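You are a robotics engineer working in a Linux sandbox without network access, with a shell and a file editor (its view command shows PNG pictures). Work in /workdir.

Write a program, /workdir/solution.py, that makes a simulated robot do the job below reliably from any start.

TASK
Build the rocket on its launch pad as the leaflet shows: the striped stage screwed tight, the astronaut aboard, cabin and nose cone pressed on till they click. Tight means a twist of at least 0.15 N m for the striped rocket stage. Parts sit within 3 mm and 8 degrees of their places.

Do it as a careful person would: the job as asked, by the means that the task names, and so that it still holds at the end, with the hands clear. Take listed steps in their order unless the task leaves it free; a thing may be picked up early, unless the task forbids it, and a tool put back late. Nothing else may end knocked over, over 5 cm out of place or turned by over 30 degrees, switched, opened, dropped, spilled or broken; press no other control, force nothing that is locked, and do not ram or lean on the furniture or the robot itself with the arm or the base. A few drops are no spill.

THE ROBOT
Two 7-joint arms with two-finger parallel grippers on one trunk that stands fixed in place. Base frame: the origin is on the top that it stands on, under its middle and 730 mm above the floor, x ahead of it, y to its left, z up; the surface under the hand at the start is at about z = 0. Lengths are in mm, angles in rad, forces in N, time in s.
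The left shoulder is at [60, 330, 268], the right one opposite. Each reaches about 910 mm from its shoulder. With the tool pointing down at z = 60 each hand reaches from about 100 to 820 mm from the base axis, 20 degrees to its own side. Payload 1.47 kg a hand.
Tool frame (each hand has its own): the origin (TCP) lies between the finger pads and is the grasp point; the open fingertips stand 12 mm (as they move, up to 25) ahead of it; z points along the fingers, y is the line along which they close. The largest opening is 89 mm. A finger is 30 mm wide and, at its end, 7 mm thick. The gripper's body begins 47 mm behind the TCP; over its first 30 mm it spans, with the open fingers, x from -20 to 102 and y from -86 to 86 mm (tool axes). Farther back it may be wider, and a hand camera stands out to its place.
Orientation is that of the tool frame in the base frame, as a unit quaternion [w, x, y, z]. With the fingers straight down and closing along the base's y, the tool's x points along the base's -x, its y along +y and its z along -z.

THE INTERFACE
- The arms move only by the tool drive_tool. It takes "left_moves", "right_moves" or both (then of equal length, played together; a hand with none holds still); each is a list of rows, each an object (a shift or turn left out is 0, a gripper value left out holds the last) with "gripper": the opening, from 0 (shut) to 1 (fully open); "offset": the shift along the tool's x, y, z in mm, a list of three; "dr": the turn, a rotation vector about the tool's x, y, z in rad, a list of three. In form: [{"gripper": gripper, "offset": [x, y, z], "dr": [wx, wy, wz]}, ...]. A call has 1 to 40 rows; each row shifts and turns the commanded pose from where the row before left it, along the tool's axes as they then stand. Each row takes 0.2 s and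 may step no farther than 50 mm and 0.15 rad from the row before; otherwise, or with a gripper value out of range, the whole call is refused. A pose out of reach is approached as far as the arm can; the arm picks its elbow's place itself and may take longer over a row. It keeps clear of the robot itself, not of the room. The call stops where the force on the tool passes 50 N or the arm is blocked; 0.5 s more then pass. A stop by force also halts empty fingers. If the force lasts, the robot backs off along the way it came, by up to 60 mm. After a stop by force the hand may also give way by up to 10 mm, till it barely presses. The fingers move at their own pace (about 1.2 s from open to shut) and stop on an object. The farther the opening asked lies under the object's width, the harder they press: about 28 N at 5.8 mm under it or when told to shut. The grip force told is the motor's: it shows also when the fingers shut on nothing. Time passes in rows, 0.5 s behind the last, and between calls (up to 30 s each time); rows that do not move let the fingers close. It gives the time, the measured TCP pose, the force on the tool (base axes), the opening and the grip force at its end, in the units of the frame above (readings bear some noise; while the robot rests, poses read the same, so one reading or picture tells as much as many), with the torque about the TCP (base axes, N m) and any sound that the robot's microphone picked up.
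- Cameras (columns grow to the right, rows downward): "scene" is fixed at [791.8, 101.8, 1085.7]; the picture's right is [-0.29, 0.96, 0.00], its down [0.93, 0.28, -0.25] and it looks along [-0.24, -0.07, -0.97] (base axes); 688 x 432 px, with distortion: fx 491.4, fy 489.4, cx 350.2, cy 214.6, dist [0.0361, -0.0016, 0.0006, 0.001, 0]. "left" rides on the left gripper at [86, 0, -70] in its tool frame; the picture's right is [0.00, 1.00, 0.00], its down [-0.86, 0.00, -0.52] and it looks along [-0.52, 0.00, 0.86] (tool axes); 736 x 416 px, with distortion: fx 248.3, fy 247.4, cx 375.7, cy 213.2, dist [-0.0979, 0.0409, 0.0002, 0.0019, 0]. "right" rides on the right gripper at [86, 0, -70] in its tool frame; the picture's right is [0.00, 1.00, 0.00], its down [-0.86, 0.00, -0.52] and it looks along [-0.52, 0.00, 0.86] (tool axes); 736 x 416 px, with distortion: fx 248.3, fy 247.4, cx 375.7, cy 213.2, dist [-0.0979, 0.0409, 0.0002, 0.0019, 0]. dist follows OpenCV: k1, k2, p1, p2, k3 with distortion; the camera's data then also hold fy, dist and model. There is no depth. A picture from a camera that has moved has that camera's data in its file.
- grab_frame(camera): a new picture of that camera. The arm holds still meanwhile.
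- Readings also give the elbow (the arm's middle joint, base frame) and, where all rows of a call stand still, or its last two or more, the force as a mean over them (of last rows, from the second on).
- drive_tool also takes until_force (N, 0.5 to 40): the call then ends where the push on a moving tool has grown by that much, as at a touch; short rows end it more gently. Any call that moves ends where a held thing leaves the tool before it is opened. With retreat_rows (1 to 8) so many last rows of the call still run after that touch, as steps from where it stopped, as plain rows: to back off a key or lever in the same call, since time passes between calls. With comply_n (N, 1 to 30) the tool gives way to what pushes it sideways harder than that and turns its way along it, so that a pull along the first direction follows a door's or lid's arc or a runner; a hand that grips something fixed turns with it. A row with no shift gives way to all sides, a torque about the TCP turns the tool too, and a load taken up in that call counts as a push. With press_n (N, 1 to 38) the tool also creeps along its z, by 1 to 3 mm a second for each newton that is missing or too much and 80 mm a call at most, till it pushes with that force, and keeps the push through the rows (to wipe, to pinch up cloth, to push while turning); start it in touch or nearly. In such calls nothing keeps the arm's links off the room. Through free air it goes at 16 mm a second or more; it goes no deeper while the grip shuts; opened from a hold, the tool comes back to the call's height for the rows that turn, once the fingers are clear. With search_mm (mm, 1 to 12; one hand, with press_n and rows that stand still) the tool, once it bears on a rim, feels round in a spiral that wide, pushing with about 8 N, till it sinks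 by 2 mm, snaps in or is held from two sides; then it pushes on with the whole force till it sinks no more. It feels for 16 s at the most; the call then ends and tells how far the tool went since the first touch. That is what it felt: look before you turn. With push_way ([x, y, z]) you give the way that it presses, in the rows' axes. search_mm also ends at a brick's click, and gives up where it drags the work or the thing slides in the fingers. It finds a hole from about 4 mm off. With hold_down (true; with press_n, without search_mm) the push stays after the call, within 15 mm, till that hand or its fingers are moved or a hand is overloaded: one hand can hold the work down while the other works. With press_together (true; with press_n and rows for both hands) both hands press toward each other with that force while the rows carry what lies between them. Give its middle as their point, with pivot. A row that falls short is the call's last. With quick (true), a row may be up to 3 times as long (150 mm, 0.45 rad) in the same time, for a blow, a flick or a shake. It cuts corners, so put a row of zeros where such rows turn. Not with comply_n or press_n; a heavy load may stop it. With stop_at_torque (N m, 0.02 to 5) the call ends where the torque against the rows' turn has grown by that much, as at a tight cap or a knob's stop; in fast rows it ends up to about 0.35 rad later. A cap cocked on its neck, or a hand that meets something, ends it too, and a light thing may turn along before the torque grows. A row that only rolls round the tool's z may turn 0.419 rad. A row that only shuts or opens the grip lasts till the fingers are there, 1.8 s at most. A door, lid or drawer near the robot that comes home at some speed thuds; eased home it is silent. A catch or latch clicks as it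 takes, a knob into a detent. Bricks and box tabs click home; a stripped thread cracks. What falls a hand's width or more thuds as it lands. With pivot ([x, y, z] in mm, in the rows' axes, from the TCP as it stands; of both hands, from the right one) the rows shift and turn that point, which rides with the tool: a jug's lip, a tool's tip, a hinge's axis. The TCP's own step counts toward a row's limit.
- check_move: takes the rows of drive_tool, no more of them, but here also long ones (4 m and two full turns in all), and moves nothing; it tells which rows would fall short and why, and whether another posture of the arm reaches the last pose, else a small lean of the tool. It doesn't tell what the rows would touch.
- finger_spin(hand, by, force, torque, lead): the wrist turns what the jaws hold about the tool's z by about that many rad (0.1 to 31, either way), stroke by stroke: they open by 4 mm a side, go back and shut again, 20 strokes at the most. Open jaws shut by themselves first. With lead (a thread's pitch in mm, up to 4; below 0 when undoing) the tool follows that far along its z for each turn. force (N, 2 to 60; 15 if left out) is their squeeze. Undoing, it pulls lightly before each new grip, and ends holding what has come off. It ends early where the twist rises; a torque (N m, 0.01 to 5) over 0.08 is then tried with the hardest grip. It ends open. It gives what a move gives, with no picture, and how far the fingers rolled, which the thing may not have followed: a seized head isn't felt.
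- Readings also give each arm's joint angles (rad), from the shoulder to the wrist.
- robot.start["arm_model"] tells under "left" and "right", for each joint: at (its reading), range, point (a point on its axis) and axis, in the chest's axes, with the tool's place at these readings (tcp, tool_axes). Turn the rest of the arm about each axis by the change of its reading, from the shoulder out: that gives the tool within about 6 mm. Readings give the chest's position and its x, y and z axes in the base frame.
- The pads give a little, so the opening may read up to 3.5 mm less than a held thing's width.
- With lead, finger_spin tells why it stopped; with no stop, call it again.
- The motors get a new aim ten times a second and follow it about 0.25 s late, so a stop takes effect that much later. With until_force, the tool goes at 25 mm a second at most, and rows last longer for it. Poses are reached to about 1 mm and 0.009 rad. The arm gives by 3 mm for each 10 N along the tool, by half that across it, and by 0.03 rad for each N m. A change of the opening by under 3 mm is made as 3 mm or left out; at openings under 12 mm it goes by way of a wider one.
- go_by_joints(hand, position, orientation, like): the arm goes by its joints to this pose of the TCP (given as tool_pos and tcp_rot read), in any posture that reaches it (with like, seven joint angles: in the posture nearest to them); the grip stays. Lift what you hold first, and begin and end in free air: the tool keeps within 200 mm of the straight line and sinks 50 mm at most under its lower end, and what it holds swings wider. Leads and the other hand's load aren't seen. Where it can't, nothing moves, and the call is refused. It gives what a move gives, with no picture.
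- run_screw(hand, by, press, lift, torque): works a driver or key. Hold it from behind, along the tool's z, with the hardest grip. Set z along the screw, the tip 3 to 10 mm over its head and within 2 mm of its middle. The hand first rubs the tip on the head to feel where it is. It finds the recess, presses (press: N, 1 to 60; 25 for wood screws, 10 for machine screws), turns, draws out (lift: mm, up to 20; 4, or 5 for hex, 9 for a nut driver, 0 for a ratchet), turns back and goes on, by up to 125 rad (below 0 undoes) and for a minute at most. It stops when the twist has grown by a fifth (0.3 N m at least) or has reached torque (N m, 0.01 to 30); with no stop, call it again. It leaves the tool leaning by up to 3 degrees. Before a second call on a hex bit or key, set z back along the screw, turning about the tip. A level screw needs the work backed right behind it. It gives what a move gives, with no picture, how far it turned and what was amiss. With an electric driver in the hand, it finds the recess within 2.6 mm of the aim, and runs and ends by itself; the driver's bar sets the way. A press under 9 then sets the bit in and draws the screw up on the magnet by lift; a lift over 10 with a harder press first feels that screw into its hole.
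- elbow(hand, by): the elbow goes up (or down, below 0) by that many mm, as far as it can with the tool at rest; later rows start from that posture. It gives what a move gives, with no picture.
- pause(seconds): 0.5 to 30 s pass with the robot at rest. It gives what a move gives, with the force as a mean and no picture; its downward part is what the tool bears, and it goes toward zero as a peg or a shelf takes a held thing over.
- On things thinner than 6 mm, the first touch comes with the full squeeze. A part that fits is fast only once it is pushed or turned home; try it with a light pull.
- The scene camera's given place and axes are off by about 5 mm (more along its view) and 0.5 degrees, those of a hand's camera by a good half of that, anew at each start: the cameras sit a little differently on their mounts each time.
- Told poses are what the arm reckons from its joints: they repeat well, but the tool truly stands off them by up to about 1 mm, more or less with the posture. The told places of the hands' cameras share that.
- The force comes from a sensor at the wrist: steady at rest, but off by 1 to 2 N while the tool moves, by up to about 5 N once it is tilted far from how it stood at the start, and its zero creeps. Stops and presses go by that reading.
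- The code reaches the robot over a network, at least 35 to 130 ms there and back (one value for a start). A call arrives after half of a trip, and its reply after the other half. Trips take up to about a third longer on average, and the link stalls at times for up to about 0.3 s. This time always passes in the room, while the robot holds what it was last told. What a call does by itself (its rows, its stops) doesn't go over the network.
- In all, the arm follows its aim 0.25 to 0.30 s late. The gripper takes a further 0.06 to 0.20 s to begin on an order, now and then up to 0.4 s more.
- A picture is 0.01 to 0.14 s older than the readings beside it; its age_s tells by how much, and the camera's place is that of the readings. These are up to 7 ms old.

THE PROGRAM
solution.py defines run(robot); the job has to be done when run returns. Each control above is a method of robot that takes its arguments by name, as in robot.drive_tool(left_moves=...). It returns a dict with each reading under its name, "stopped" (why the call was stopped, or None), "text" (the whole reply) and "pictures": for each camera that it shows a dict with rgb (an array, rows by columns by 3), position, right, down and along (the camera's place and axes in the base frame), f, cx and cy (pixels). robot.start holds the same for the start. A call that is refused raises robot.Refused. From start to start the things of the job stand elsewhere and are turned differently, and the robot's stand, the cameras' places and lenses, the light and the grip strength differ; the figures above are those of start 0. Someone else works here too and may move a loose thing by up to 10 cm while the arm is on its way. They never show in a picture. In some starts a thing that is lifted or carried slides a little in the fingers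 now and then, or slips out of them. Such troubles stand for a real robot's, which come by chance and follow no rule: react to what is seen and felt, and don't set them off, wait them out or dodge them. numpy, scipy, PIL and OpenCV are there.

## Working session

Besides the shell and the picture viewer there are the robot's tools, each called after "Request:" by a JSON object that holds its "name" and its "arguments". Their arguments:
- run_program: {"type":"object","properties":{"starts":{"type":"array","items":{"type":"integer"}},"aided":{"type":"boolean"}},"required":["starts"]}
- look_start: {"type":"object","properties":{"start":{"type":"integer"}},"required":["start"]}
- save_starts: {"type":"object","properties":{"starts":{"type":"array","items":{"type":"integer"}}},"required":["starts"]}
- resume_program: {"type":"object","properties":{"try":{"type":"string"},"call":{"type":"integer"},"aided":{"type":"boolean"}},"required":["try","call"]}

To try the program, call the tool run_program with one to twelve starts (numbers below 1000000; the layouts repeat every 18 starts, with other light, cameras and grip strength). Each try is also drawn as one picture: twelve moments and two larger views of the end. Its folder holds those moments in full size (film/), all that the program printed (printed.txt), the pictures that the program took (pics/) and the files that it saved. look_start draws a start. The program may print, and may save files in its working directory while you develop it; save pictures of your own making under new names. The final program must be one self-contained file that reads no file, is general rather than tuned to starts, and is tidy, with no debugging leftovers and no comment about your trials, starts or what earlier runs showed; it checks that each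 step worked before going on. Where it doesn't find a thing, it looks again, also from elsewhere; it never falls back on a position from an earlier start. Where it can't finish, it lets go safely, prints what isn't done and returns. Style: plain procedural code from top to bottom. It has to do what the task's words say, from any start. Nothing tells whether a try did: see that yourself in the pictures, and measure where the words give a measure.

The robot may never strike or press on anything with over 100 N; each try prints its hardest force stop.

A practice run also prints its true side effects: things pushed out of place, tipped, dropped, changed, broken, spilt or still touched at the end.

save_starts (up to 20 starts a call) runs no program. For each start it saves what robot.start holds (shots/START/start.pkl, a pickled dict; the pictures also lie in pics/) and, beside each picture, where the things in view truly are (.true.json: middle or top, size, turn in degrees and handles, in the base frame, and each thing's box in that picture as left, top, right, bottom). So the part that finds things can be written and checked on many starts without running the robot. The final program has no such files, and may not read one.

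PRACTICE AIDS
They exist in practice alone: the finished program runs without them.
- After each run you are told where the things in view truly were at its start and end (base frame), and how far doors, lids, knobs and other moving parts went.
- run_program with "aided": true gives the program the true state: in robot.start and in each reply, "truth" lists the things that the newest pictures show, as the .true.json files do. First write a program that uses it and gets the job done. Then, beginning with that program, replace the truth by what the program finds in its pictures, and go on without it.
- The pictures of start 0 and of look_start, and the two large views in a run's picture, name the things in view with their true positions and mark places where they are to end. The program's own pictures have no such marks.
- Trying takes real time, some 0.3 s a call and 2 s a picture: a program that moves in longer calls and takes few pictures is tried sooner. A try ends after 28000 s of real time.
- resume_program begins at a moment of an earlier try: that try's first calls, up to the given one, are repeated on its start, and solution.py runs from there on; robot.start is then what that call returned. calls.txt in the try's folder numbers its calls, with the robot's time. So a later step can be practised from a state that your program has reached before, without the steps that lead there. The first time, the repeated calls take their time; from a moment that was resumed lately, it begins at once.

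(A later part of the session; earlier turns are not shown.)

```bash
cd /workdir; cat src/b_shapes.py src/c_parts.py src/d_vision.py src/f_look.py
```

```text
# -------------------------------------------------------------------------------------- shapes

def section(polygons):
    """A table of the depth (below 0: distance) of points in a plane figure."""
    corners = np.vstack(polygons)
    pitch = max(0.25, np.ptp(corners, axis=0).max() / 300)
    low, high = corners.min(0) - 24 * pitch, corners.max(0) + 24 * pitch
    grid = np.stack(np.meshgrid(*[np.arange(a, b, pitch) for a, b in zip(low, high)], indexing="ij"), -1)
    distance, inside = np.full(grid.shape[:2], np.inf), np.zeros(grid.shape[:2], bool)
    for polygon in polygons:
        for a, b in zip(polygon, np.roll(polygon, -1, 0)):
            side, offset = b - a, grid - a
            share = np.clip(offset @ side / (side @ side + 1e-12), 0, 1)
            distance = np.minimum(distance, np.linalg.norm(offset - share[..., None] * side, axis=-1))
            spanned = (a[1] > grid[..., 1]) != (b[1] > grid[..., 1])
            inside ^= spanned & ((offset[..., 0] * side[1] < offset[..., 1] * side[0]) == (side[1] > 0))
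    return dict(low=low, pitch=pitch, table=np.where(inside, distance, -distance).astype(np.float32))


def section_depth(figure, u, v):
    i, j = (u - figure["low"][0]) / figure["pitch"], (v - figure["low"][1]) / figure["pitch"]
    rows, columns = figure["table"].shape
    ci, cj = np.clip(i, 0, rows - 1), np.clip(j, 0, columns - 1)
    inner, beyond = figure["table"][(ci + 0.5).astype(int), (cj + 0.5).astype(int)], np.hypot(i - ci, j - cj) * figure["pitch"]
    return np.where(beyond > 0, -np.hypot(inner, beyond), inner)


def spread(a, b, spacing):
    """Evenly spaced points between a and b."""
    count = max(1, round(np.linalg.norm(b - a) / spacing))
    return a + (np.arange(count)[:, None] + 0.5) / count * (b - a)


def circle(radius, height, spacing):
    count = max(12, round(2 * np.pi * radius / spacing))
    out = np.array([level(a) for a in (np.arange(count) + 0.5) * 2 * np.pi / count])
    return radius * out + height * Z, out


def lathe(corners, spacing=2.5, clear=False):
    """A turned piece. Its outline runs from the bottom up and outside first, as (radius, height,
    colour of the side that begins there); sides without a colour are not looked for."""
    outline = np.array([corner[:2] for corner in corners], float)
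    paints = [corner[2] for corner in corners]
    sides = np.roll(outline, -1, 0) - outline
    normals = unit(sides[:, ::-1] * [1, -1])
    piece = dict(edges=[], walls=[], skin=[], clear=clear, cut=False, frame=None)
    for k, (radius, height) in enumerate(outline):
        sharp = normals[k] @ normals[k - 1] < 0.68 or paints[k] != paints[k - 1]
        if radius > 0 and sharp and (paints[k] or paints[k - 1]):
            points, out = circle(radius, height, spacing)
            piece["edges"].append(np.hstack([points, np.cross(Z, out)]))
        if paints[k]:
            if normals[k, 0] > 0.3:
                piece["walls"] += [[*at, *normals[k]] for at in spread(outline[k], outline[k] + sides[k], spacing)]
            for r, z in spread(outline[k], outline[k] + sides[k], 2.4 * spacing):
                points, out = circle(r, z, 2.8 * spacing)
                piece["skin"] += [(p, normals[k, 0] * o + normals[k, 1] * Z, paints[k]) for p, o in zip(points, out)]
    mirrored = np.vstack([outline, outline[::-1] * [-1, 1]])
    solid = outline[0, 0] == 0 and outline[-1, 0] == 0
    piece["figure"] = section([np.delete(mirrored, [len(outline), -1], 0) if solid else outline])
    piece["corners"] = np.vstack([circle(r, z, max(r, 1) / 4)[0] for r, z in outline])
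    return piece


def prism(polygons, low, high, paint, pose=np.eye(4), spacing=2.5, cut=False):
    """A piece of even thickness: counter-clockwise polygons in x and y, from z = low to high."""
    polygons = [np.array(polygon, float) for polygon in polygons]
    piece = dict(edges=[], walls=[], skin=[], clear=False, cut=cut, frame=inverse(pose), span=(low, high),
                 figure=section(polygons))
    lines, skin = [], []
    for polygon in polygons:
        for a, b in zip(polygon, np.roll(polygon, -1, 0)):
            lines += [(np.r_[a, low], np.r_[b, low]), (np.r_[a, high], np.r_[b, high]), (np.r_[a, low], np.r_[a, high])]
            for at in spread(a, b, 2.4 * spacing):
                skin += [(p, np.cross(unit(np.r_[b - a, 0]), Z)) for p in spread(np.r_[at, low], np.r_[at, high], 2.4 * spacing)]
    corners = np.vstack(polygons)
    bounds = zip(corners.min(0)[:, None], corners.max(0)[:, None])
    for at in itertools.product(*[spread(a, b, 2.4 * spacing)[:, 0] for a, b in bounds]):
        if section_depth(piece["figure"], *np.array(at)) > 1:
            skin += [(np.r_[at, low], -Z), (np.r_[at, high], Z)]
    if paint:
        for a, b in lines:
            points = carry(pose, spread(a, b, spacing))
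            piece["edges"].append(np.hstack([points, np.tile(pose[:3, :3] @ unit(b - a), (len(points), 1))]))
        piece["skin"] = [] if cut else [(carry(pose, p), pose[:3, :3] @ n, paint) for p, n in skin]
    piece["corners"] = carry(pose, np.array([a for line in lines for a in line]))
    return piece


def rectangle(x0, x1, y0, y1):
    return [(x0, y0), (x1, y0), (x1, y1), (x0, y1)]


def piece_depth(piece, points):
    if piece["frame"] is None:
        return section_depth(piece["figure"], np.hypot(points[..., 0], points[..., 1]), points[..., 2])
    local = carry(piece["frame"], points)
    across = section_depth(piece["figure"], local[..., 0], local[..., 1])
    along = np.minimum(local[..., 2] - piece["span"][0], piece["span"][1] - local[..., 2])
    return np.where((across < 0) & (along < 0), -np.hypot(across, along), np.minimum(across, along))


def depth(shape, points, opaque=False):
    """How deep points lie in a shape (below 0: how far outside it)."""
    result = np.full(points.shape[:-1], -np.inf)
    for piece in shape["pieces"]:
        if not (opaque and piece["clear"]):
            inner = piece_depth(piece, points)
            result = np.minimum(result, -inner) if piece["cut"] else np.maximum(result, inner)
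    return result


def assemble(*pieces):
    """A shape from pieces, with the edges and the coloured points that lie on its outside."""
    shape = dict(pieces=pieces)
    edges = [np.zeros((0, 6))]
    for piece in pieces:
        for points in piece["edges"]:
            keep = np.ones(len(points), bool)
            for other in pieces:
                if other is not piece and not piece["cut"]:
                    scale, limit = ([0.99, 0.99, 1], -0.3) if other["cut"] else (1, 0.3)
                    keep &= piece_depth(other, points[:, :3] * scale) < limit
            edges.append(points[keep])
    skin = [spot for piece in pieces for spot in piece["skin"]]
    spots, normals = (np.array([spot[k] for spot in skin]).reshape(-1, 3) for k in (0, 1))
    outside = np.flatnonzero((depth(shape, spots + 0.8 * normals) < 0) & (depth(shape, spots - 0.6 * normals) > 0))
    outside = np.random.default_rng(0).permutation(outside)
    corners = np.vstack([piece["corners"] for piece in pieces if not piece["cut"]])
    middle = (corners.min(0) + corners.max(0)) / 2
    shape.update(edges=np.vstack(edges), walls=np.array([w for piece in pieces for w in piece["walls"]]).reshape(-1, 4),
                 spots=spots[outside], normals=normals[outside], paints=np.array([spot[2] for spot in skin])[outside],
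                 corners=corners, middle=middle, radius=np.linalg.norm(corners - middle, axis=1).max())
    return shape


def outline(shape, eye):
    """Points and directions of a shape's edges, and of its round walls as seen from an eye."""
    r, z, out, up = shape["walls"].T
    cosine = (r - up * (eye[2] - z) / out) / (np.hypot(*eye[:2]) + 1e-9)
    seen = np.abs(cosine) < 0.98
    parts = [shape["edges"]]
    for sign in (1, -1):
        angle = heading(eye) + sign * np.arccos(cosine[seen])
        c, s = np.cos(angle), np.sin(angle)
        parts.append(np.c_[r[seen] * c, r[seen] * s, z[seen], -up[seen] * c, -up[seen] * s, out[seen]])
    both = np.vstack(parts)
    return both[:, :3], both[:, 3:]


def hidden(points, eye, solids):
    """Which points are hidden from the eye by the solids, given as (shape, pose, least depth)."""
    covered = np.zeros(len(points), bool)
    for shape, pose, least in solids:
        back = inverse(pose)
        local, source = carry(back, points), carry(back, eye)
        rays = unit(source - local)
        closest = ((shape["middle"] - local) * rays).sum(1)
        half = np.sqrt(np.maximum((shape["radius"] + 2) ** 2 - ((shape["middle"] - local) ** 2).sum(1) + closest ** 2, 0))
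        near, far = np.maximum(closest - half, 0.8), np.minimum(closest + half, np.linalg.norm(source - local, axis=1))
        hit = np.flatnonzero((far > near) & ~covered)
        if len(hit):
            along = near[hit, None] + (far - near)[hit, None] * np.linspace(0, 1, 36) ** 1.3
            samples = (local[hit, None] + along[..., None] * rays[hit, None]).astype(np.float32)
            covered[hit] = depth(shape, samples, opaque=True).max(1) > least
    return covered


# --------------------------------------------------------------------------- the kit and the hand

UPRIGHT = frame(axes=np.array([X, Z, -Y]).T)
SIDEWAYS = frame(axes=np.array([Y, Z, X]).T)
T_SLOT = np.array([(13.2, -4.9), (17.9, -4.9), (17.9, -2.3), (23.9, -2.3), (23.9, 2.3), (17.9, 2.3), (17.9, 4.9), (13.2, 4.9)])
SHEET = shift(0, -96, 5) @ spin(1.044, X)
PANELS = [(x, x + 101, y, y + 88.4) for x in (-202, -101, 0, 101) for y in (93.7, 182.1)]
PANELS += [(left, right, 5.3, 93.7) for left, right in ((-202, -101), (-101, 50.5), (50.5, 202))]
BOARD = prism([rectangle(-120, 120, -140, 140)], 0, 12, "slate", spacing=7)

SHAPES = {
    "pad": assemble(
        lathe([(0, 0, None), (68, 0, None), (68, 10.5, None), (67.2, 11, "grey"), (59.95, 12.1, "yellow"), (57.25, 12.1, "grey"),
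               (31.2, 12.1, "steel"), (0, 12.1, None)], 4),
        prism([rectangle(-6, 6, -6, 6)], 12, 84.4, "steel"),
        lathe([(0, 84, None), (4, 84, None), (4, 91, "steel"), (4, 101.8, "steel"), (3, 104.4, "steel"), (0, 104.4, None)], 1.5)),
    "nozzle": assemble(lathe([(8.7, 0, "black"), (20.7, 0, "black"), (20.7, 8, "black"), (14, 24, "black"), (8.7, 24, None)], 2)),
    "tail": assemble(
        lathe([(0, 0, "white"), (24.1, 0, "white"), (24.1, 44, "white"), (0, 44, None)]),
        prism([T_SLOT @ turn(k * np.pi / 2 * Z)[:2, :2] for k in range(4)], 4.7, 44.01, "white", cut=True),
        prism([rectangle(-6.15, 6.15, -6.15, 6.15)], -0.01, 44.01, "white", cut=True)),
    "fin": assemble(
        prism([[(4.1, 22.8), (12, 20.6), (34, 0), (45, 0), (45, 32.3), (22, 55.6), (11.2, 60.2), (4.1, 60.2)]],
              -2.05, 2.05, "red", UPRIGHT, 2),
        prism([rectangle(0, 4.1, 22.8, 60.2)], -4.68, 4.68, "red", UPRIGHT, 2)),
    "ring": assemble(lathe([(8.8, 0, "blue"), (26, 0, "blue"), (26, 9.9, "blue"), (8.8, 9.9, None)])),
    "stage": assemble(
        lathe([(4.5, 0, "white"), (24, 0, "white"), (24, 30, "red"), (24, 37.9, "white"), (24, 50, "white"), (17, 50, "white"),
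               (17, 55.5, "white"), (15.5, 57, "white"), (0, 57, None), (0, 16, None), (4.5, 16, None)])),
    "cabin": assemble(
        lathe([(0, 7, None), (17.3, 7, None), (17.3, 0, "blue"), (24, 0, "blue"), (24, 11.8, "bluish"), (11.9, 11.8, "bluish"),
               (11.9, 16.7, "blue"), (9.7, 16.7, "blue"), (9.7, 11.8, "blue"), (0, 11.8, None)]),
        lathe([(21, 11.8, None), (24, 11.8, "glass"), (24, 40, "glass"), (21, 40, None)], clear=True)),
    "astronaut": assemble(
        lathe([(0, 0, "orange"), (8.9, 0, "orange"), (8.9, 4.6, "orange"), (7.75, 8.6, "orange"), (8.75, 23.5, "orange"),
               (5.7, 29.9, "white"), (7.0, 32.4, "white"), (7.9, 34.9, "black"), (7.9, 39.5, "white"), (7.6, 42, "white"),
               (4.3, 46, "white"), (0, 46, None)], 1.5)),
    "nose": assemble(
        lathe([(24.4, 0, "red"), (27.45, 0, "red"), (27.6, 10, "red"), (26.1, 20, "red"), (23.25, 30, "red"), (19.25, 40, "red"),
               (14.5, 50, "red"), (8.5, 60, "red"), (1.1, 69.4, "red"), (0, 69.4, None), (0, 30, None), (12.2, 30, None),
               (12.2, 7, "red"), (24.4, 7, None)])),
    "hull board": assemble(BOARD),
    "fin board": assemble(BOARD, prism([rectangle(-95, -25, -90, 110)], 12, 34, "wood", spacing=6)),
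    "leaflet": assemble(prism([[(-92, 0), (96, 0), (10, 180)]], -205, 205, None, SIDEWAYS),
                        prism([rectangle(-210, 210, -2, 301)], -2, 0, "paper", SHEET, 12),
                        prism([rectangle(*panel) for panel in PANELS], 0, 0.01, "paper", SHEET, 30)),
    "stand": assemble(lathe([(0, 0, None), (52, 0, None), (52, 70, None), (25, 100, None), (25, 900, None), (0, 900, None)]),
                      *[prism([circle(66, 0, 25)[0][:, :2] + (60, y)], 0, 150, None) for y in (-330, 330)]),
}
FINS = ("fin 1", "fin 2", "fin 3", "fin 4")

CAMERA_MOUNT = frame((86, 0, -70), np.array([[0, 1, 0], [-0.8559, 0, -0.5172], [-0.5172, 0, 0.8559]]).T)
FINGER = assemble(prism([[(0, 0), (0, -42), (6, -60), (40, -85), (52, -68), (22, -42), (10, -38), (10, -17), (7.5, -15), (7.5, 0)]],
                        -15, 15, None, SIDEWAYS))
FULL_GAP = 89.0

# The outline of an open finger as the hand's camera sees it: lines in the tool frame, with the way out of the finger.
FINGER_LINES = np.array([((-14.9, 44.4, -22), (-14.9, 44.4, 6), -2 * X), ((-10, 44.4, 9.7), (10, 44.4, 9.7), 2 * Z),
                         ((14, 47.2, 10.2), (14, 50, 10.2), Z), ((14, 52.3, -3), (14, 52.3, 9), Y),
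                         ((14, 53.4, -26), (14, 53.4, -11), Y)])
FINGER_POINTS, FINGER_TANGENTS, FINGER_OUTWARD = np.array(
    [(point, unit(b - a), out) for side in (1, -1) for a, b, out in FINGER_LINES * [1, side, 1] for point in spread(a, b, 1.5)]
).transpose(1, 0, 2)

STATE = {"mount error": {camera: np.eye(4) for camera in HANDS + ("scene",)}, "things": {}, "aim": {},
         "held": dict.fromkeys(HANDS), "tare": dict.fromkeys(HANDS, np.zeros(6)), "clicks": 0, "table": {},
         "not there": [], "not reached": [], "grasps tried": [], "rocket": []}


def kind_of(name):
    return "fin" if name in FINS else name


def finger_reach(gap):
    """How far the fingertips stand ahead of the TCP at an opening."""
    return float(np.sqrt(55 ** 2 - (gap / 2 - 9) ** 2) - 29.8)


def finger_poses(gap):
    return [spin(angle) @ shift(0, gap / 2, finger_reach(gap)) for angle in (0, np.pi)]


def hand_balls(gap):
    """Balls (x, y, z, radius) in the tool frame that cover the hand."""
    finger = [(x, 3.5, z, 3.5) for x in (-11.5, -4, 4, 11.5) for z in (-3.5, -10)]
    finger += [(x, 6.5, z, 7) for x in (-9, 0, 9) for z in (-18, -27, -36)] + [(0, 14, -50, 17), (0, 27, -64, 17), (0, 37, -74, 19)]
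    balls = [(x, side * (y + gap / 2), z + finger_reach(gap), r) for x, y, z, r in finger for side in (1, -1)]
    balls += [(x, y, -58, 13) for x in (-12, 12) for y in (-42, -21, 0, 21, 42)] + [(0, y, -82, 31) for y in (-27, 0, 27)]
    balls += [(0, y, z, 41) for y in (-18, 18) for z in (-112, -145)] + [(0, 0, -180, 48)]
    balls += [(92, 0, -81, 25), (68, 0, -98, 14), (50, 0, -110, 14)] + [(-42, y, z, 18.5) for y in (-5, 5) for z in (-99, -110)]
    return np.array(balls, float)

# ------------------------------------------------------------------------------------ pictures

def make_view(picture, camera):
    """What is kept of a picture. A hand camera's place is reckoned from the tool's, as the arm's moves are."""
    u, _, v = np.linalg.svd(np.array([picture["right"], picture["down"], picture["along"]], float).T)
    told = frame(picture["position"], u @ v)
    rgb = cv2.GaussianBlur(np.asarray(picture["rgb"], np.float32), (0, 0), 0.6)
    view = dict(camera=camera, told=told, rgb=rgb, focal=np.array([picture["f"], picture.get("fy", picture["f"])]),
                centre=np.array([picture["cx"], picture["cy"]]), dist=picture.get("dist", np.zeros(5)), blockers=[])
    if camera in HANDS:
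        view["tool"] = frame(STATE["now"][camera + "_tool_pos"], told[:3, :3] @ CAMERA_MOUNT[:3, :3].T)
        view["told"] = view["tool"] @ CAMERA_MOUNT
        view["blockers"] = [(FINGER, view["tool"] @ pose, -1.2) for pose in finger_poses(finger_gap(camera))]
    mask_robot(view)
    return view


def camera_pose(view):
    return view["told"] @ STATE["mount error"][view["camera"]]


def project(view, points):
    local = carry(inverse(camera_pose(view)), points)
    x, y = (local[..., k] / np.maximum(local[..., 2], 1) for k in (0, 1))
    k1, k2, p1, p2, k3 = view["dist"]
    square = np.minimum(x * x + y * y, 4)
    radial = 1 + square * (k1 + square * (k2 + square * k3))
    bent = [x * radial + 2 * p1 * x * y + p2 * (square + 2 * x * x), y * radial + p1 * (square + 2 * y * y) + 2 * p2 * x * y]
    return np.stack(bent, -1) * view["focal"] + view["centre"]


def in_picture(view, pixels, margin=3):
    """Which pixels lie in the picture and are not taken by the palm or the other arm."""
    rows, columns = view["rgb"].shape[:2]
    u, v = (np.clip(pixels[..., k], 0, size - 1).astype(int) for k, size in enumerate((columns, rows)))
    return (u > margin) & (v > margin) & (u < columns - margin) & (v < rows - margin) & (view["unobstructed"][v, u] > 0)


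def sample(image, pixels):
    pixels = pixels.astype(np.float32).reshape(len(pixels), -1, 2)
    return cv2.remap(image, pixels[..., 0], pixels[..., 1], cv2.INTER_LINEAR, borderMode=cv2.BORDER_REPLICATE)


def seen_outline(view, shape, pose, others=(), riders=()):
    """The visible points of a shape's outline, with their directions. Others may hide it. Riders are
    shapes that go with it, with their poses in its frame."""
    eye, seen = camera_pose(view)[:3, 3], []
    group = [(shape, pose, 0.4)] + [(rider, pose @ offset, 0.4) for rider, offset in riders]
    for member, place, _ in group:
        points, tangents = outline(member, carry(inverse(place), eye))
        points, tangents = carry(place, points), tangents @ place[:3, :3].T
        keep = in_picture(view, project(view, points)) & (np.abs((unit(eye - points) * tangents).sum(1)) < 0.97)
        seen.append(np.hstack([points, tangents])[keep])
    seen = np.vstack(seen)
    seen = seen[~hidden(seen[:, :3], eye, [*view["blockers"], *group, *others])]
    return seen[:, :3], seen[:, 3:]


def match_edges(view, points, tangents, reach):
    """Looks across the outline for the picture's edges. Gives for each point the pixels that it
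    moves across its edge for a mm along x, y and z, the pixels to that edge and its clearness."""
    if len(points) == 0:
        return np.zeros((0, 3)), np.zeros(0), np.zeros(0)
    pixels = project(view, points[:, None] + 0.1 * np.vstack([np.zeros(3), np.eye(3)]))
    slopes = (pixels[:, 1:] - pixels[:, :1]) / 0.1
    along = unit(np.einsum("ni,nij->nj", tangents, slopes))
    across = along[:, ::-1] * [1, -1]
    offsets = np.arange(-reach - 1, reach + 1.1, 0.5)
    line = pixels[:, :1] + offsets[:, None] * across[:, None]
    before, after = (sample(view["rgb"], line + side * along[:, None]) for side in (-0.8, 0.8))
    colour = (before + after) / 2
    change = np.linalg.norm(colour[:, 2:] - colour[:, :-2], axis=2)
    clean = change - 0.6 * np.linalg.norm(after - before, axis=2)[:, 1:-1]
    contrast = np.maximum(clean - 1.0, 0) / (0.035 * colour[:, 1:-1].mean(2) + 3.5)
    peak = (change[:, 1:-1] >= change[:, :-2]) & (change[:, 1:-1] > change[:, 2:])
    clearness = (contrast / (contrast + 1))[:, 1:-1] * peak
    best = np.argmax(clearness * np.exp(-0.9 * (offsets[2:-2] / reach) ** 2), 1)
    rows = np.arange(len(points))
    a, b, c = (change[rows, best + k] for k in range(3))
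    distance = offsets[2:-2][best] + np.clip(0.25 * (a - c) / np.minimum(a - 2 * b + c, -1e-6), -0.25, 0.25)
    return np.einsum("nij,nj->ni", slopes, across), distance, clearness[rows, best]


def edge_rows(view, points, tangents, reach, about):
    """Weighted equations for a step of the outline: its shift, and its turn about a point."""
    slopes, distance, clearness = match_edges(view, points, tangents, reach)
    weight = clearness / (1 + (distance / (0.4 * reach)) ** 2) / (0.4 + 0.25 * reach)
    return np.hstack([slopes, np.cross(points - about, slopes)]) * weight[:, None], distance * weight


def fit(shape, pose, views, reaches, slack, axes=np.eye(3), others=(), riders=()):
    """Moves a shape till its outline lies on the edges in the views, which are looked for within
    each reach in turn. The slack tells how far it may be from the given pose, along and about the axes."""
    stiffness = np.kron(np.eye(2), axes.T) / np.array(slack)[:, None]
    gone = np.zeros(6)
    for reach in reaches:
        seen = [(view, carry(inverse(pose), points), tangents @ pose[:3, :3])
                for view in views for points, tangents in [seen_outline(view, shape, pose, others, riders)]]
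        for _ in range(2):
            middle = carry(pose, shape["middle"])
            blocks = [edge_rows(view, carry(pose, points), tangents @ pose[:3, :3].T, reach, middle)
                      for view, points, tangents in seen]
            blocks.append((stiffness, -stiffness @ gone))
            step = np.linalg.lstsq(np.vstack([b[0] for b in blocks]), np.concatenate([b[1] for b in blocks]), rcond=None)[0]
            pose, gone = moved(pose, step, middle), gone + step
    return pose


def scan(shape, pose, views, changes, others=(), riders=()):
    """Of some changes to a shape's pose, in its own frame, the one that lays its outline on the most edges. Gives that pose."""
    scores, choices = np.zeros(len(changes)), pose @ changes
    for view in views:
        points, tangents = seen_outline(view, shape, pose, others, riders)
        some = slice(None, None, len(points) // 300 + 1)
        ends = [carry(inverse(pose), points[some] + step * tangents[some]) for step in (0, 0.1)]
        for first in range(0, len(choices) * bool(len(points)), 500):
            chunk = choices[first:first + 500]
            pixels, ahead = (project(view, end @ chunk[:, :3, :3].transpose(0, 2, 1) + chunk[:, None, :3, 3]) for end in ends)
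            along = unit(ahead - pixels)
            left, right, before, after = (sample(view["rgb"], pixels + side * way)
                                          for way in (along[..., ::-1] * [1, -1], along) for side in (1.2, -1.2))
            change = np.linalg.norm(left - right, axis=2) - np.linalg.norm(before - after, axis=2)
            contrast = np.maximum(change - 1, 0) / (0.035 * left.mean(2) + 3.5)
            scores[first:first + 500] += (contrast / (contrast + 1) * in_picture(view, pixels)).sum(1)
    return choices[scores.argmax()]


# ------------------------------------------------------------------------------------- looking

def pose_of(name):
    return STATE["things"][name]["pose"]


def middle_of(name):
    return carry(pose_of(name), STATE["things"][name]["shape"]["middle"])


def note(name, pose):
    thing = STATE["things"].setdefault(name, dict(kind=kind_of(name), shape=SHAPES[kind_of(name)]))
    thing["pose"] = frame(pose[:3, 3], turn(turn_vector(pose[:3, :3])))


def solids(but=(), near=None, within=400):
    """The things that may hide something, as hidden() takes them."""
    return [(thing["shape"], thing["pose"], 0.5) for name, thing in STATE["things"].items()
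            if name not in but and (near is None or np.linalg.norm(middle_of(name) - near) < within + thing["shape"]["radius"])]


def sight_fingers(views):
    """Finds roughly how the hands' cameras sit on their mounts, from where the open fingers show dark."""
    steps = np.arange(-9, 9.1, 0.6)
    shifts = np.array(list(itertools.product(steps, steps, 1.3 * steps[::3])))
    for hand in HANDS:
        own = [view for view in views if view["camera"] == hand]
        STATE["mount error"][hand] = np.eye(4)
        if own:
            image, tool = np.mean([view["rgb"].mean(2) for view in own], 0), own[0]["tool"]
            points = carry(tool, FINGER_POINTS) - (shifts @ own[0]["told"][:3, :3].T)[:, None]
            outside, inside = (sample(image, project(own[0], points + way * FINGER_OUTWARD @ tool[:3, :3].T)) for way in (0.7, -0.7))
            STATE["mount error"][hand] = shift(*shifts[(outside - inside).sum(1).argmax()])


def calibrate(names, views, reaches):
    """Finds how the cameras sit on their mounts, from the open fingers and from flat-standing things
    in their views, along with the places of those things."""
    cameras = sorted({view["camera"] for view in views})
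    slack = np.concatenate([[20, 20, 0.7, 0.002, 0.002, 0.5]] * len(names) + [[4, 4, 4, 0.008, 0.008, 0.008]] * len(cameras)
                           + [[0.3] * 3] * len(views))
    gone = np.zeros(len(slack))
    for reach in reaches:
        rows, values = [np.diag(1 / slack)], [-gone / slack]
        for (k, view), (n, name) in itertools.product(enumerate(views), enumerate(names)):
            eye, origin = camera_pose(view), pose_of(name)[:3, 3]
            mount, own = 6 * (len(names) + cameras.index(view["camera"])), 6 * (len(names) + len(cameras)) + 3 * k
            points, tangents = seen_outline(view, SHAPES[name], pose_of(name), solids([name], origin, 250))
            block, value = edge_rows(view, points + gone[own:own + 3], tangents, reach, origin)
            along, about = block[:, :3], block[:, 3:] + np.cross(origin - eye[:3, 3], block[:, :3])
            row = np.zeros((len(block), len(slack)))
            row[:, 6 * n:6 * n + 6], row[:, own:own + 3] = block, along
            row[:, mount:mount + 6] = -np.hstack([along @ eye[:3, :3], about @ eye[:3, :3]])
            rows.append(row)
            values.append(value)
        for view in (view for view in views if view["camera"] in HANDS):
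            eye, mount = camera_pose(view), 6 * (len(names) + cameras.index(view["camera"]))
            points, tangents = carry(view["tool"], FINGER_POINTS), FINGER_TANGENTS @ view["tool"][:3, :3].T
            block, value = edge_rows(view, points, tangents, min(reach, 3), eye[:3, 3])
            row = np.zeros((len(block), len(slack)))
            row[:, mount:mount + 6] = -block @ np.kron(np.eye(2), eye[:3, :3])
            rows.append(row)
            values.append(value)
        step = np.linalg.lstsq(np.vstack(rows), np.concatenate(values), rcond=None)[0]
        gone += step
        steps = step[:6 * (len(names) + len(cameras))].reshape(-1, 6)
        for name, own in zip(names, steps):
            STATE["things"][name]["pose"] = moved(pose_of(name), own, pose_of(name)[:3, 3])
        for camera, own in zip(cameras, steps[len(names):]):
            STATE["mount error"][camera] = STATE["mount error"][camera] @ frame(own[:3], turn(own[3:]))


def visit(hand, choices, least=15, prices=0):
    """Goes to the easiest of some tool poses. Gives its index, or None if none can be reached."""
    targets, costs = postures(hand, choices, load=load_of(hand), least=least)
    costs += prices + 0.15 * np.abs(targets - joint_angles(hand)).max(1)
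    for k in np.argsort(costs)[:5]:
        if np.isfinite(costs[k]) and travel(hand, choices[k], targets[k]):
            return k
    return None


def park(hand):
    """Takes a hand out of the other's way."""
    side = 1 if hand == "left" else -1
    if side * STATE["aim"][hand][1, 3] < 400 or STATE["aim"][hand][2, 3] < 280:
        visit(hand, [pointing_down((x, side * y, z), np.pi + side * 0.3) for x in (340, 400) for y in (430, 480) for z in (320, 380)])


def nearest_hands(point):
    return sorted(HANDS, key=lambda hand: np.linalg.norm(shoulder_of(hand) - point))


def look_round(hand, point, stations):
    """Views of a point from stations, each given as its turn from the hand's own side, distance and pitch."""
    facing, views = heading(shoulder_of(hand) - point), []
    for turned, distance, pitch in stations:
        if visit(hand, [looking_at(point, distance + more, facing + turned * factor, pitch + lean)
                        for more in (0, 45) for factor in (0.75, 1.25) for lean in (-0.15, 0.15)]) is not None:
            views.append(snap(hand))
    return views


def look_closely(hand, point):
    """Two close views of a point, from the usual sides or else from wherever the hand can see it."""
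    views = look_round(hand, point, ((1.1, 175, 0.1), (-1.1, 175, 0.1)))
    stations = np.array(list(itertools.product((180, 230, 290), np.arange(12) * np.pi / 6, (-0.2, 0.1, 0.4, 0.65))))
    choices = np.array([looking_at(point, *station) for station in stations])
    eyes = (choices @ CAMERA_MOUNT)[:, :3, 3]
    for _ in range(2 - len(views)):
        fair = [k for k, eye in enumerate(eyes) if all(angle_between(eye - point, view["told"][:3, 3] - point) > 0.4 for view in views)
                and not hidden(point[None], eye, solids(set(STATE["things"]) - {"leaflet", "stand"}))[0]]
        if visit(hand, choices[fair], 10, stations[fair, 0] / 25) is not None:
            views.append(snap(hand))
    return views
```

```bash
cd /workdir; cat src/i_grasp.py
```

```text
# ------------------------------------------------------------------------------------ handling

# For each kind of part: its width between the pads; the point that it is put on by and how far the
# fingertips go past that point; and the height on its axis that it is turned over by.
GRIPS = {
    "nozzle": (41.5, (0, 0, 4), 2, 6),
    "tail": (48, (0, 0, 30), 11, 22),
    "fin": (4, (29, 0, 39), 11, None),
    "ring": (52, (0, 0, 5), 3, 5),
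    "stage": (48, (0, 0, 36), 12, 30),
    "cabin": (48, (0, 0, 24), 11, 20),
    "astronaut": (16, (0, 0, 37), 6, 19),
    "nose": (55, (0, 0, 13), 8, 12),
}
APPROACH = 45
LYING = {"nose": 2.0, "nozzle": 1.97}  # how far the axis of a lying cone is from upright
FIN_SPAN = 45  # from the back of a fin's rib to its outer edge
HAND_OVER = 13  # how much higher a fin is taken from the other hand
FIN_STANCE = spin(-0.58, Y)  # a loose fin stands on its tip and the foot of its rib


def grasp_pose(kind, azimuth):
    """The tool's pose, in the part's frame, that a kind of part is put on with."""
    width, point, bite, _ = GRIPS[kind]
    return pointing_down(point, azimuth) @ shift(z=bite - finger_reach(width))


def turns_of(kind):
    """The turns about its axis that leave a kind of part as it was."""
    return {"fin": np.zeros(1), "tail": np.arange(4) * np.pi / 2}.get(kind, np.arange(16) * np.pi / 8)


def open_grasps(hand, name, grasps, costs, width):
    """Yields those of some grasps that the hand can make, the easiest first: each one's index and
    cost, the fingers' opening and the posture that the approach starts from. One that failed costs more."""
    thing = STATE["things"][name]
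    tools, body = thing["pose"] @ np.array(grasps), np.array([ball for ball in hand_balls(width) if ball[3] > 10])
    fair = np.array([k for k, tool in enumerate(tools) if tool[2, 2] < -0.35 and abs(tool[2, 1]) < 0.4
                     and (depth(thing["shape"], carry(grasps[k], body[:, :3])) + body[:, 3]).max() < 0], int)
    for tried in STATE["grasps tried"]:
        unlike = np.linalg.norm((tools - tried)[:, :3, 3], axis=1) / 15 + np.linalg.norm((tools - tried)[:, :3, :3], axis=(1, 2))
        costs = costs + 10 * np.exp(-unlike ** 2)
    for gap in (width + 16, width + 8)[:2 * bool(len(fair))]:
        joints, effort = postures(hand, tools[fair] @ shift(z=finger_reach(width) - finger_reach(gap)), gap, spare=[name], least=0.3)
        effort += np.array(costs)[fair] + 6 * np.abs(tools[fair, 2, 1]) + 3 * (1 + tools[fair, 2, 2]) + 3 * (gap < width + 16)
        for k in np.argsort(effort)[:min(12, np.isfinite(effort).sum())]:
            way = straight_way(hand, joints[k], tools[fair[k]] @ shift(z=-APPROACH))
            if way is not None and clearance(hand, way, gap, spare=[name]) > 0.3:
                yield fair[k], effort[k], gap, way[-1]


def best_grasp(hand, name, grasps, costs, width, sequel):
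    """The easiest of some grasps that the hand can get to, counting what sequel says it costs to
    go on from there. Gives the cost, the grasp, the part's width in it, the opening and the posture."""
    best = (np.inf,)
    for k, cost, gap, posture in open_grasps(hand, name, grasps, costs, width):
        if cost + 0.3 < best[0]:
            cost += sequel(k)
            if cost < best[0] and plan_travel(hand, pose_of(name) @ grasps[k] @ shift(z=-APPROACH), posture):
                best = cost, grasps[k], width, gap, posture
    return best


def plan_mounting(hand, name, seats):
    """The best grasp for putting a part on one of its seats."""
    kind = kind_of(name)
    azimuths = np.array([0, np.pi]) if kind == "fin" else heading(pose_of(name)[2, :3]) + np.arange(24) * np.pi / 12
    grasps = [grasp_pose(kind, azimuth) for azimuth in azimuths]
    return best_grasp(hand, name, grasps, 2.5 * (azimuths > 0) * (kind == "fin"), GRIPS[kind][0],
                      lambda k: postures(hand, [seat @ grasps[k] for seat in seats], GRIPS[kind][0], spare=[name], least=0.3)[1].min())


def free_spots(name):
    """The three places on the boards that are farthest from other parts, for each board."""
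    spots = []
    for board, places in (("hull board", itertools.product((-60, 0, 60), (-80, 0, 80))), ("fin board", ((55, -80), (55, 80)))):
        if board in STATE["things"]:
            points = carry(pose_of(board), np.array([(x, y, 12.0) for x, y in places]))
            room = np.min([-depth(thing["shape"], carry(inverse(thing["pose"]), points + 10 * Z))
                           for other, thing in STATE["things"].items() if other not in (name, board)], 0)
            spots += [points[k] for k in np.argsort(-room)[:3] if room[k] > 50]
    return spots


def side_grasp(kind, azimuth, lean):
    """The tool's pose, in the part's frame, that takes a round part across its axis."""
    width, _, _, height = GRIPS[kind]
    return pointing_down(height * Z, azimuth, lean) @ shift(z=min(width / 3, 11) - finger_reach(width))


def plan_setting_down(hand, name, grasp):
    """Ways to set down a part that is held by a grasp, the best first: each one's cost and tool pose.
    It may lean as far as it rights itself from; else it is laid where a next grasp can stand it up."""
    shape, kind = SHAPES[kind_of(name)], kind_of(name)
    standing = FIN_STANCE @ grasp if name in FINS else grasp
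    lean, side = angle_between(standing[:3, 2], -Z), np.sign(standing[2, 0] + 1e-9)
    steady = 0.1 if name in FINS else 0.65 * np.arctan2(shape["corners"][:, 0].max(), shape["middle"][2])
    spots = sorted(free_spots(name), key=lambda spot: np.linalg.norm(spot - shoulder_of(hand)))[:3]
    ways = [(np.inf, None)]
    for left, price in ((0, 0), (steady / 2, 1), (steady, 5), (LYING.get(kind, np.pi / 2), 14)):
        if price < ways[0][0] and abs(lean - left) < 1.2 and left < 2 * lean + 0.01 and spots:
            tools = np.array([pointing_down(spot, yaw, side * (lean - left)) for spot in spots for yaw in np.arange(8) * np.pi / 4])
            tools[:, 2, 3] -= (carry(inverse(grasp), shape["corners"]) @ tools[0, 2, :3]).min()
            parts = tools @ inverse(grasp)
            costs = price + postures(hand, tools, GRIPS[kind][0] + 14, spare=[name], least=0.3)[1]
            costs += np.linalg.norm((parts[:, :3, 3] + 200 * parts[:, :3, 2] - TABLE_MIDDLE)[:, :2], axis=1) / 200
            if left > 1 and name not in FINS:
                again = [side_grasp(kind, heading(parts[0, 2, :3]) + azimuth, tilt) for azimuth, tilt in ((0, 1.1), (np.pi, -1.1))]
                efforts = [postures(hand, parts @ other, GRIPS[kind][0] + 16, spare=[name], least=0.3)[1] for other in again]
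                costs += np.min(efforts, 0).clip(0, 10)
            ways = sorted(ways + list(zip(costs, tools)), key=lambda way: way[0])
    return ways


def plan_turning(hand, name):
    """The best grasp for setting a round part down elsewhere, upright if it can be."""
    up = pose_of(name)[2, :3]
    choices = [(heading(up) + azimuth, lean, lift) for azimuth in (np.arange(12) * np.pi / 6 if abs(up[2]) > 0.8 else (0, np.pi))
               for lean in np.arange(-2.6, 2.61, 0.2 + 0.2 * (abs(up[2]) > 0.8)) for lift in (0, 4, 8)]
    grasps = [shift(*lift * up) @ side_grasp(name, azimuth, lean) for azimuth, lean, lift in choices]
    return best_grasp(hand, name, grasps, [0.3 * lift + 4 * abs(lean) for _, lean, lift in choices], GRIPS[name][0],
                      lambda k: plan_setting_down(hand, name, grasps[k])[0][0])


def plan_edge_grasp(hand, name):
    """The best grasp for taking a fin that lies flat by its rib and its outer edge."""
    up, lifts = np.sign(pose_of(name)[2, 1]) * Y, np.arange(5.0)
    across = frame((FIN_SPAN / 2, 0, 25), np.array([-Z, np.cross(up, Z), -up]).T)
    grasps = [across @ shift(z=2.5 - lift - finger_reach(FIN_SPAN)) for lift in lifts]
    return best_grasp(hand, name, grasps, 2 * lifts, FIN_SPAN, lambda k: 0)


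def fit_in_hand(name, view):
    """How a held part sits in the fingers: as it did, unless the view bears out a slide clearly better."""
    thing, tool = STATE["things"][name], view["tool"]
    shape, others = thing["shape"], solids([name], tool[:3, 3], 150)
    ahead, roll = (0.12, 0.004) if name in FINS else (1, 0.1)
    poses = [fit(shape, tool @ thing["in hand"], [view], (3, 2, 1.5), (ahead, 0.2, 0.15, 0.004, 0.003, roll), tool[:3, :3], others)]
    for slide, swivel in itertools.product((0, 3, 6, 10, -3), (0, 0.12, -0.12)):
        pose = tool @ shift(z=slide) @ spin(swivel, Y) @ thing["in hand"]
        poses.append(fit(shape, pose, [view], (5, 3, 2, 1.5), (ahead, 0.3, 4, 0.01, 0.1, roll), tool[:3, :3], others))
    evidence = [(edge_support(shape, pose, [view], others) - 0.2).sum() for pose in poses]
    print('   in hand evidence', np.round(evidence))  # DEV
    evidence[0] += 0.15 * abs(evidence[0]) + 5
    best = poses[np.argmax(evidence)]
    pixels = np.abs(project(view, carry(best, shape["corners"])) - project(view, carry(poses[0], shape["corners"]))).max()
    print('   pixels', pixels)  # DEV
    return inverse(tool) @ (poses[0] if name in FINS and pixels < 4.5 else best)


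def look_in_hand(hand):
    """Measures how the part sits in the fingers. Gives the view."""
    view, name = snap(hand), STATE["held"][hand]
    thing = STATE["things"][name]
    was = thing["in hand"]  # DEV
    thing["in hand"] = fit_in_hand(name, view)
    show('in hand', thing["in hand"] @ inverse(was))  # DEV
    note(name, view["tool"] @ thing["in hand"])
    return view


def pick_up(hand, name, views, grasp, width, gap, posture):
    """Takes a part by a planned grasp, after a last look, and lifts it. For the edges of a flat fin
    the fingertips go down to what it lies on. If the other hand holds the part, that lets go."""
    thing = STATE["things"][name]
    STATE["grasps tried"].append(thing["pose"] @ grasp)
    set_gap(hand, gap)
    if not travel(hand, thing["pose"] @ grasp @ shift(z=-APPROACH), posture):
        raise Trouble(f"the {hand} hand did not get to the {name}")
    view = snap(hand)
    before = thing["pose"]  # DEV
    measure(name, views + [view])
    share = judge(thing["shape"], thing["pose"], [view], solids([name], middle_of(name), 150))[1]
    show(f'last look, share {share:.2f}', thing["pose"], before)  # DEV
    if share < 0.11:
        raise Trouble(f"the {name} is no longer where it was")
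    tare(hand)
    drive(hand, thing["pose"] @ grasp @ shift(z=-30), 20)
    drive(hand, thing["pose"] @ grasp, 4, until_force=6)
    if np.linalg.norm((told_pose(hand) - thing["pose"] @ grasp)[:3, 3]) > 3:
        raise Trouble(f"the fingers met something beside the {name}")
    if width == FIN_SPAN:
        drive(hand, STATE["aim"][hand] @ shift(z=7), 1.3, until_force=3)
        print('   floor', told_pose(hand)[2, 3] - finger_reach(gap), felt(hand))  # DEV
        bear_down(hand, 0, 1)
        grasp = inverse(thing["pose"]) @ told_pose(hand)
    gap = set_gap(hand, 0)
    print('   gripped', name, gap, STATE["now"][hand + "_gripper_force"])  # DEV
    if not max(width - 3.6, 1.5) < gap < width + 3:
        raise Trouble(f"the fingers missed the {name}")
    if STATE["held"][other_hand(hand)]:
        back_off(other_hand(hand))
    STATE["held"][hand], thing["in hand"], thing["width"] = name, inverse(grasp), gap
    drive(hand, shift(z=35) @ STATE["aim"][hand], 12)
    look_in_hand(hand)


def back_off(hand):
    """Opens the fingers and draws them back."""
    STATE["held"][hand] = None
    set_gap(hand, max(finger_gap(hand) + 14, 20))
    drive(hand, STATE["aim"][hand] @ shift(z=-APPROACH), 15)


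def set_down(hand):
    """Sets the held part down on a free place of a board."""
    name = STATE["held"][hand]
    thing = STATE["things"][name]
    for _ in range(3):
        grasp = inverse(thing["in hand"])
        goals = [tool for cost, tool in plan_setting_down(hand, name, grasp)[:8] if np.isfinite(cost)]
        goal = next((tool for tool in goals if visit(hand, [shift(z=25) @ tool], 2) is not None), None)
        if goal is None:
            raise Trouble(f"no free place for the {name}")
        look_in_hand(hand)
        if angle_between(thing["in hand"][:3, 2], grasp[2, :3]) < 0.06:
            break
    print('   set down lean', np.degrees(angle_between(thing["pose"][:3, 2], Z)).round(), 'tool', np.degrees(angle_between(goal[:3, 2], -Z)).round(), middle_of(name))  # DEV
    tare(hand)
    drive(hand, shift(z=-8) @ goal, 2.5, until_force=3)
    bear_down(hand, 0, 1)
    back_off(hand)
    axis = thing["pose"][:3, 2]
    if axis[2] > 0.7 and name not in FINS:
        thing["pose"] = frame(thing["pose"][:3, 3] * [1, 1, 0] + 12 * Z, swing(axis, Z) @ thing["pose"][:3, :3])


def choose_hand(hand, planner, easy):
    """Plans a grasp with a hand and, unless that is easy, with the other one too. Gives the better hand, its cost and its plan."""
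    costs = []
    for hand in (hand, other_hand(hand), hand):
        park(other_hand(hand))
        cost, *plan = planner(hand)
        print('   planned', hand, cost)  # DEV
        if cost < easy or costs and cost <= costs[-1]:
            break
        costs.append(cost)
    return hand, cost, plan


def plan_slides(name):
    """The shifts by which a part can slide freely, those that end with the most room for a hand first."""
    thing, middle = STATE["things"][name], middle_of(name)
    spots = carry(thing["pose"], thing["shape"]["spots"][:150]) + 2 * Z
    slides = np.array([[distance * level(angle) for distance in range(15, 136, 15)] for angle in np.arange(16) * np.pi / 8])
    room, head_room = 25, 120
    for key, other in STATE["things"].items():
        if key != name:
            back, raised = inverse(other["pose"]), 14 * Z * (key in FLAT and spots[:, 2].min() > 10)
            room = np.minimum(room, -depth(other["shape"], carry(back, spots + raised + slides[:, :, None])).max(2))
            head_room = np.minimum(head_room, -depth(other["shape"], carry(back, middle * [1, 1, 0] + 130 * Z + slides)))
    worth = room + head_room - (np.linalg.norm(slides, axis=2) + np.linalg.norm(middle + slides - TABLE_MIDDLE, axis=2)) / 12
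    for place in thing.setdefault("slid from", []) + [middle]:
        worth -= 60 * np.exp(-((middle + slides - place) ** 2).sum(2) / 35 ** 2)
    worth -= 30 * np.cumsum(room < 1.5, axis=1)
    return [slides[way, worth[way].argmax()] for way in np.argsort(-worth.max(1))]


def drag_clear(name):
    """Slides a part that can't be taken toward more room, with shut fingertips on top of it."""
    thing = STATE["things"][name]
    spots = carry(thing["pose"], thing["shape"]["spots"])
    close = spots[np.linalg.norm((spots - spots.mean(0))[:, :2], axis=1) < 14]
    top = np.r_[spots.mean(0)[:2], close[:, 2].max() if len(close) else spots[:, 2].max()]
    tools = np.array([pointing_down(top, yaw, pitch) @ shift(z=-finger_reach(0))
                      for pitch in (0, 0.4, -0.4) for yaw in np.arange(12) * np.pi / 6])
    for slide, hand in itertools.product(plan_slides(name)[:5], nearest_hands(top)):
        park(other_hand(hand))
        set_gap(hand, 0)
        costs = sum(postures(hand, shift(*share * slide + 6 * Z) @ tools, spare=[name], least=0.3)[1]
                    for share in np.linspace(0, 1, 5))
        k = visit(hand, shift(z=APPROACH) @ tools, 2, costs / 2 + 5 * (1 + tools[:, 2, 2]))
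        if k is not None:
            thing["slid from"].append(middle_of(name))
            tare(hand)
            if drive(hand, shift(z=-12) @ tools[k], 4, until_force=3)["stopped"]:
                bear_down(hand, 5, 2)
                drive(hand, shift(*slide) @ STATE["aim"][hand], 2.5, until_force=10)
            note(name, shift(*(told_pose(hand) - tools[k])[:2, 3]) @ thing["pose"])
            drive(hand, shift(z=APPROACH) @ STATE["aim"][hand], 12)
            return
    raise Trouble(f"no way to get at the {name}")


def rearrange(hand, name, views):
    """Moves a part that is badly placed for taking to a free place, upright if it can."""
    hand, cost, plan = choose_hand(hand, lambda hand: plan_turning(hand, name), 20)
    if np.isfinite(cost):
        pick_up(hand, name, views, *plan)
        set_down(hand)
    else:
        drag_clear(name)


def hand_over(giver, name):
    """Holds a fin upright for the other hand, which takes it by its faces. Gives that hand."""
    taker, side, grasp = other_hand(giver), (1 if giver == "left" else -1), inverse(STATE["things"][name]["in hand"])
    grasps = [shift(z=HAND_OVER) @ grasp_pose("fin", azimuth) for azimuth in (0, np.pi)]
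    poses = np.array([shift(x, side * y, 190) @ spin(-side * angle - heading(grasp[:3, 2]))
                      for x in (440, 520) for y in (-120, 0, 120) for angle in (0.8, 1.2, 1.6)])
    if visit(giver, poses @ grasp, prices=np.min([postures(taker, poses @ other, least=-np.inf)[1] for other in grasps], 0)) is None:
        raise Trouble(f"the {giver} hand can't hold out the {name}")
    views = look_closely(taker, middle_of(name))
    if not views or not find([name], views, middle_of(name), 30):
        raise Trouble(f"the {name} is not seen in the {giver} hand")
    cost, *plan = best_grasp(taker, name, grasps, (0, 2.5), GRIPS["fin"][0], lambda k: 0)
    if np.isinf(cost):
        raise Trouble(f"the {taker} hand can't take over the {name}")
    pick_up(taker, name, views, *plan)
    park(giver)
    return taker
```

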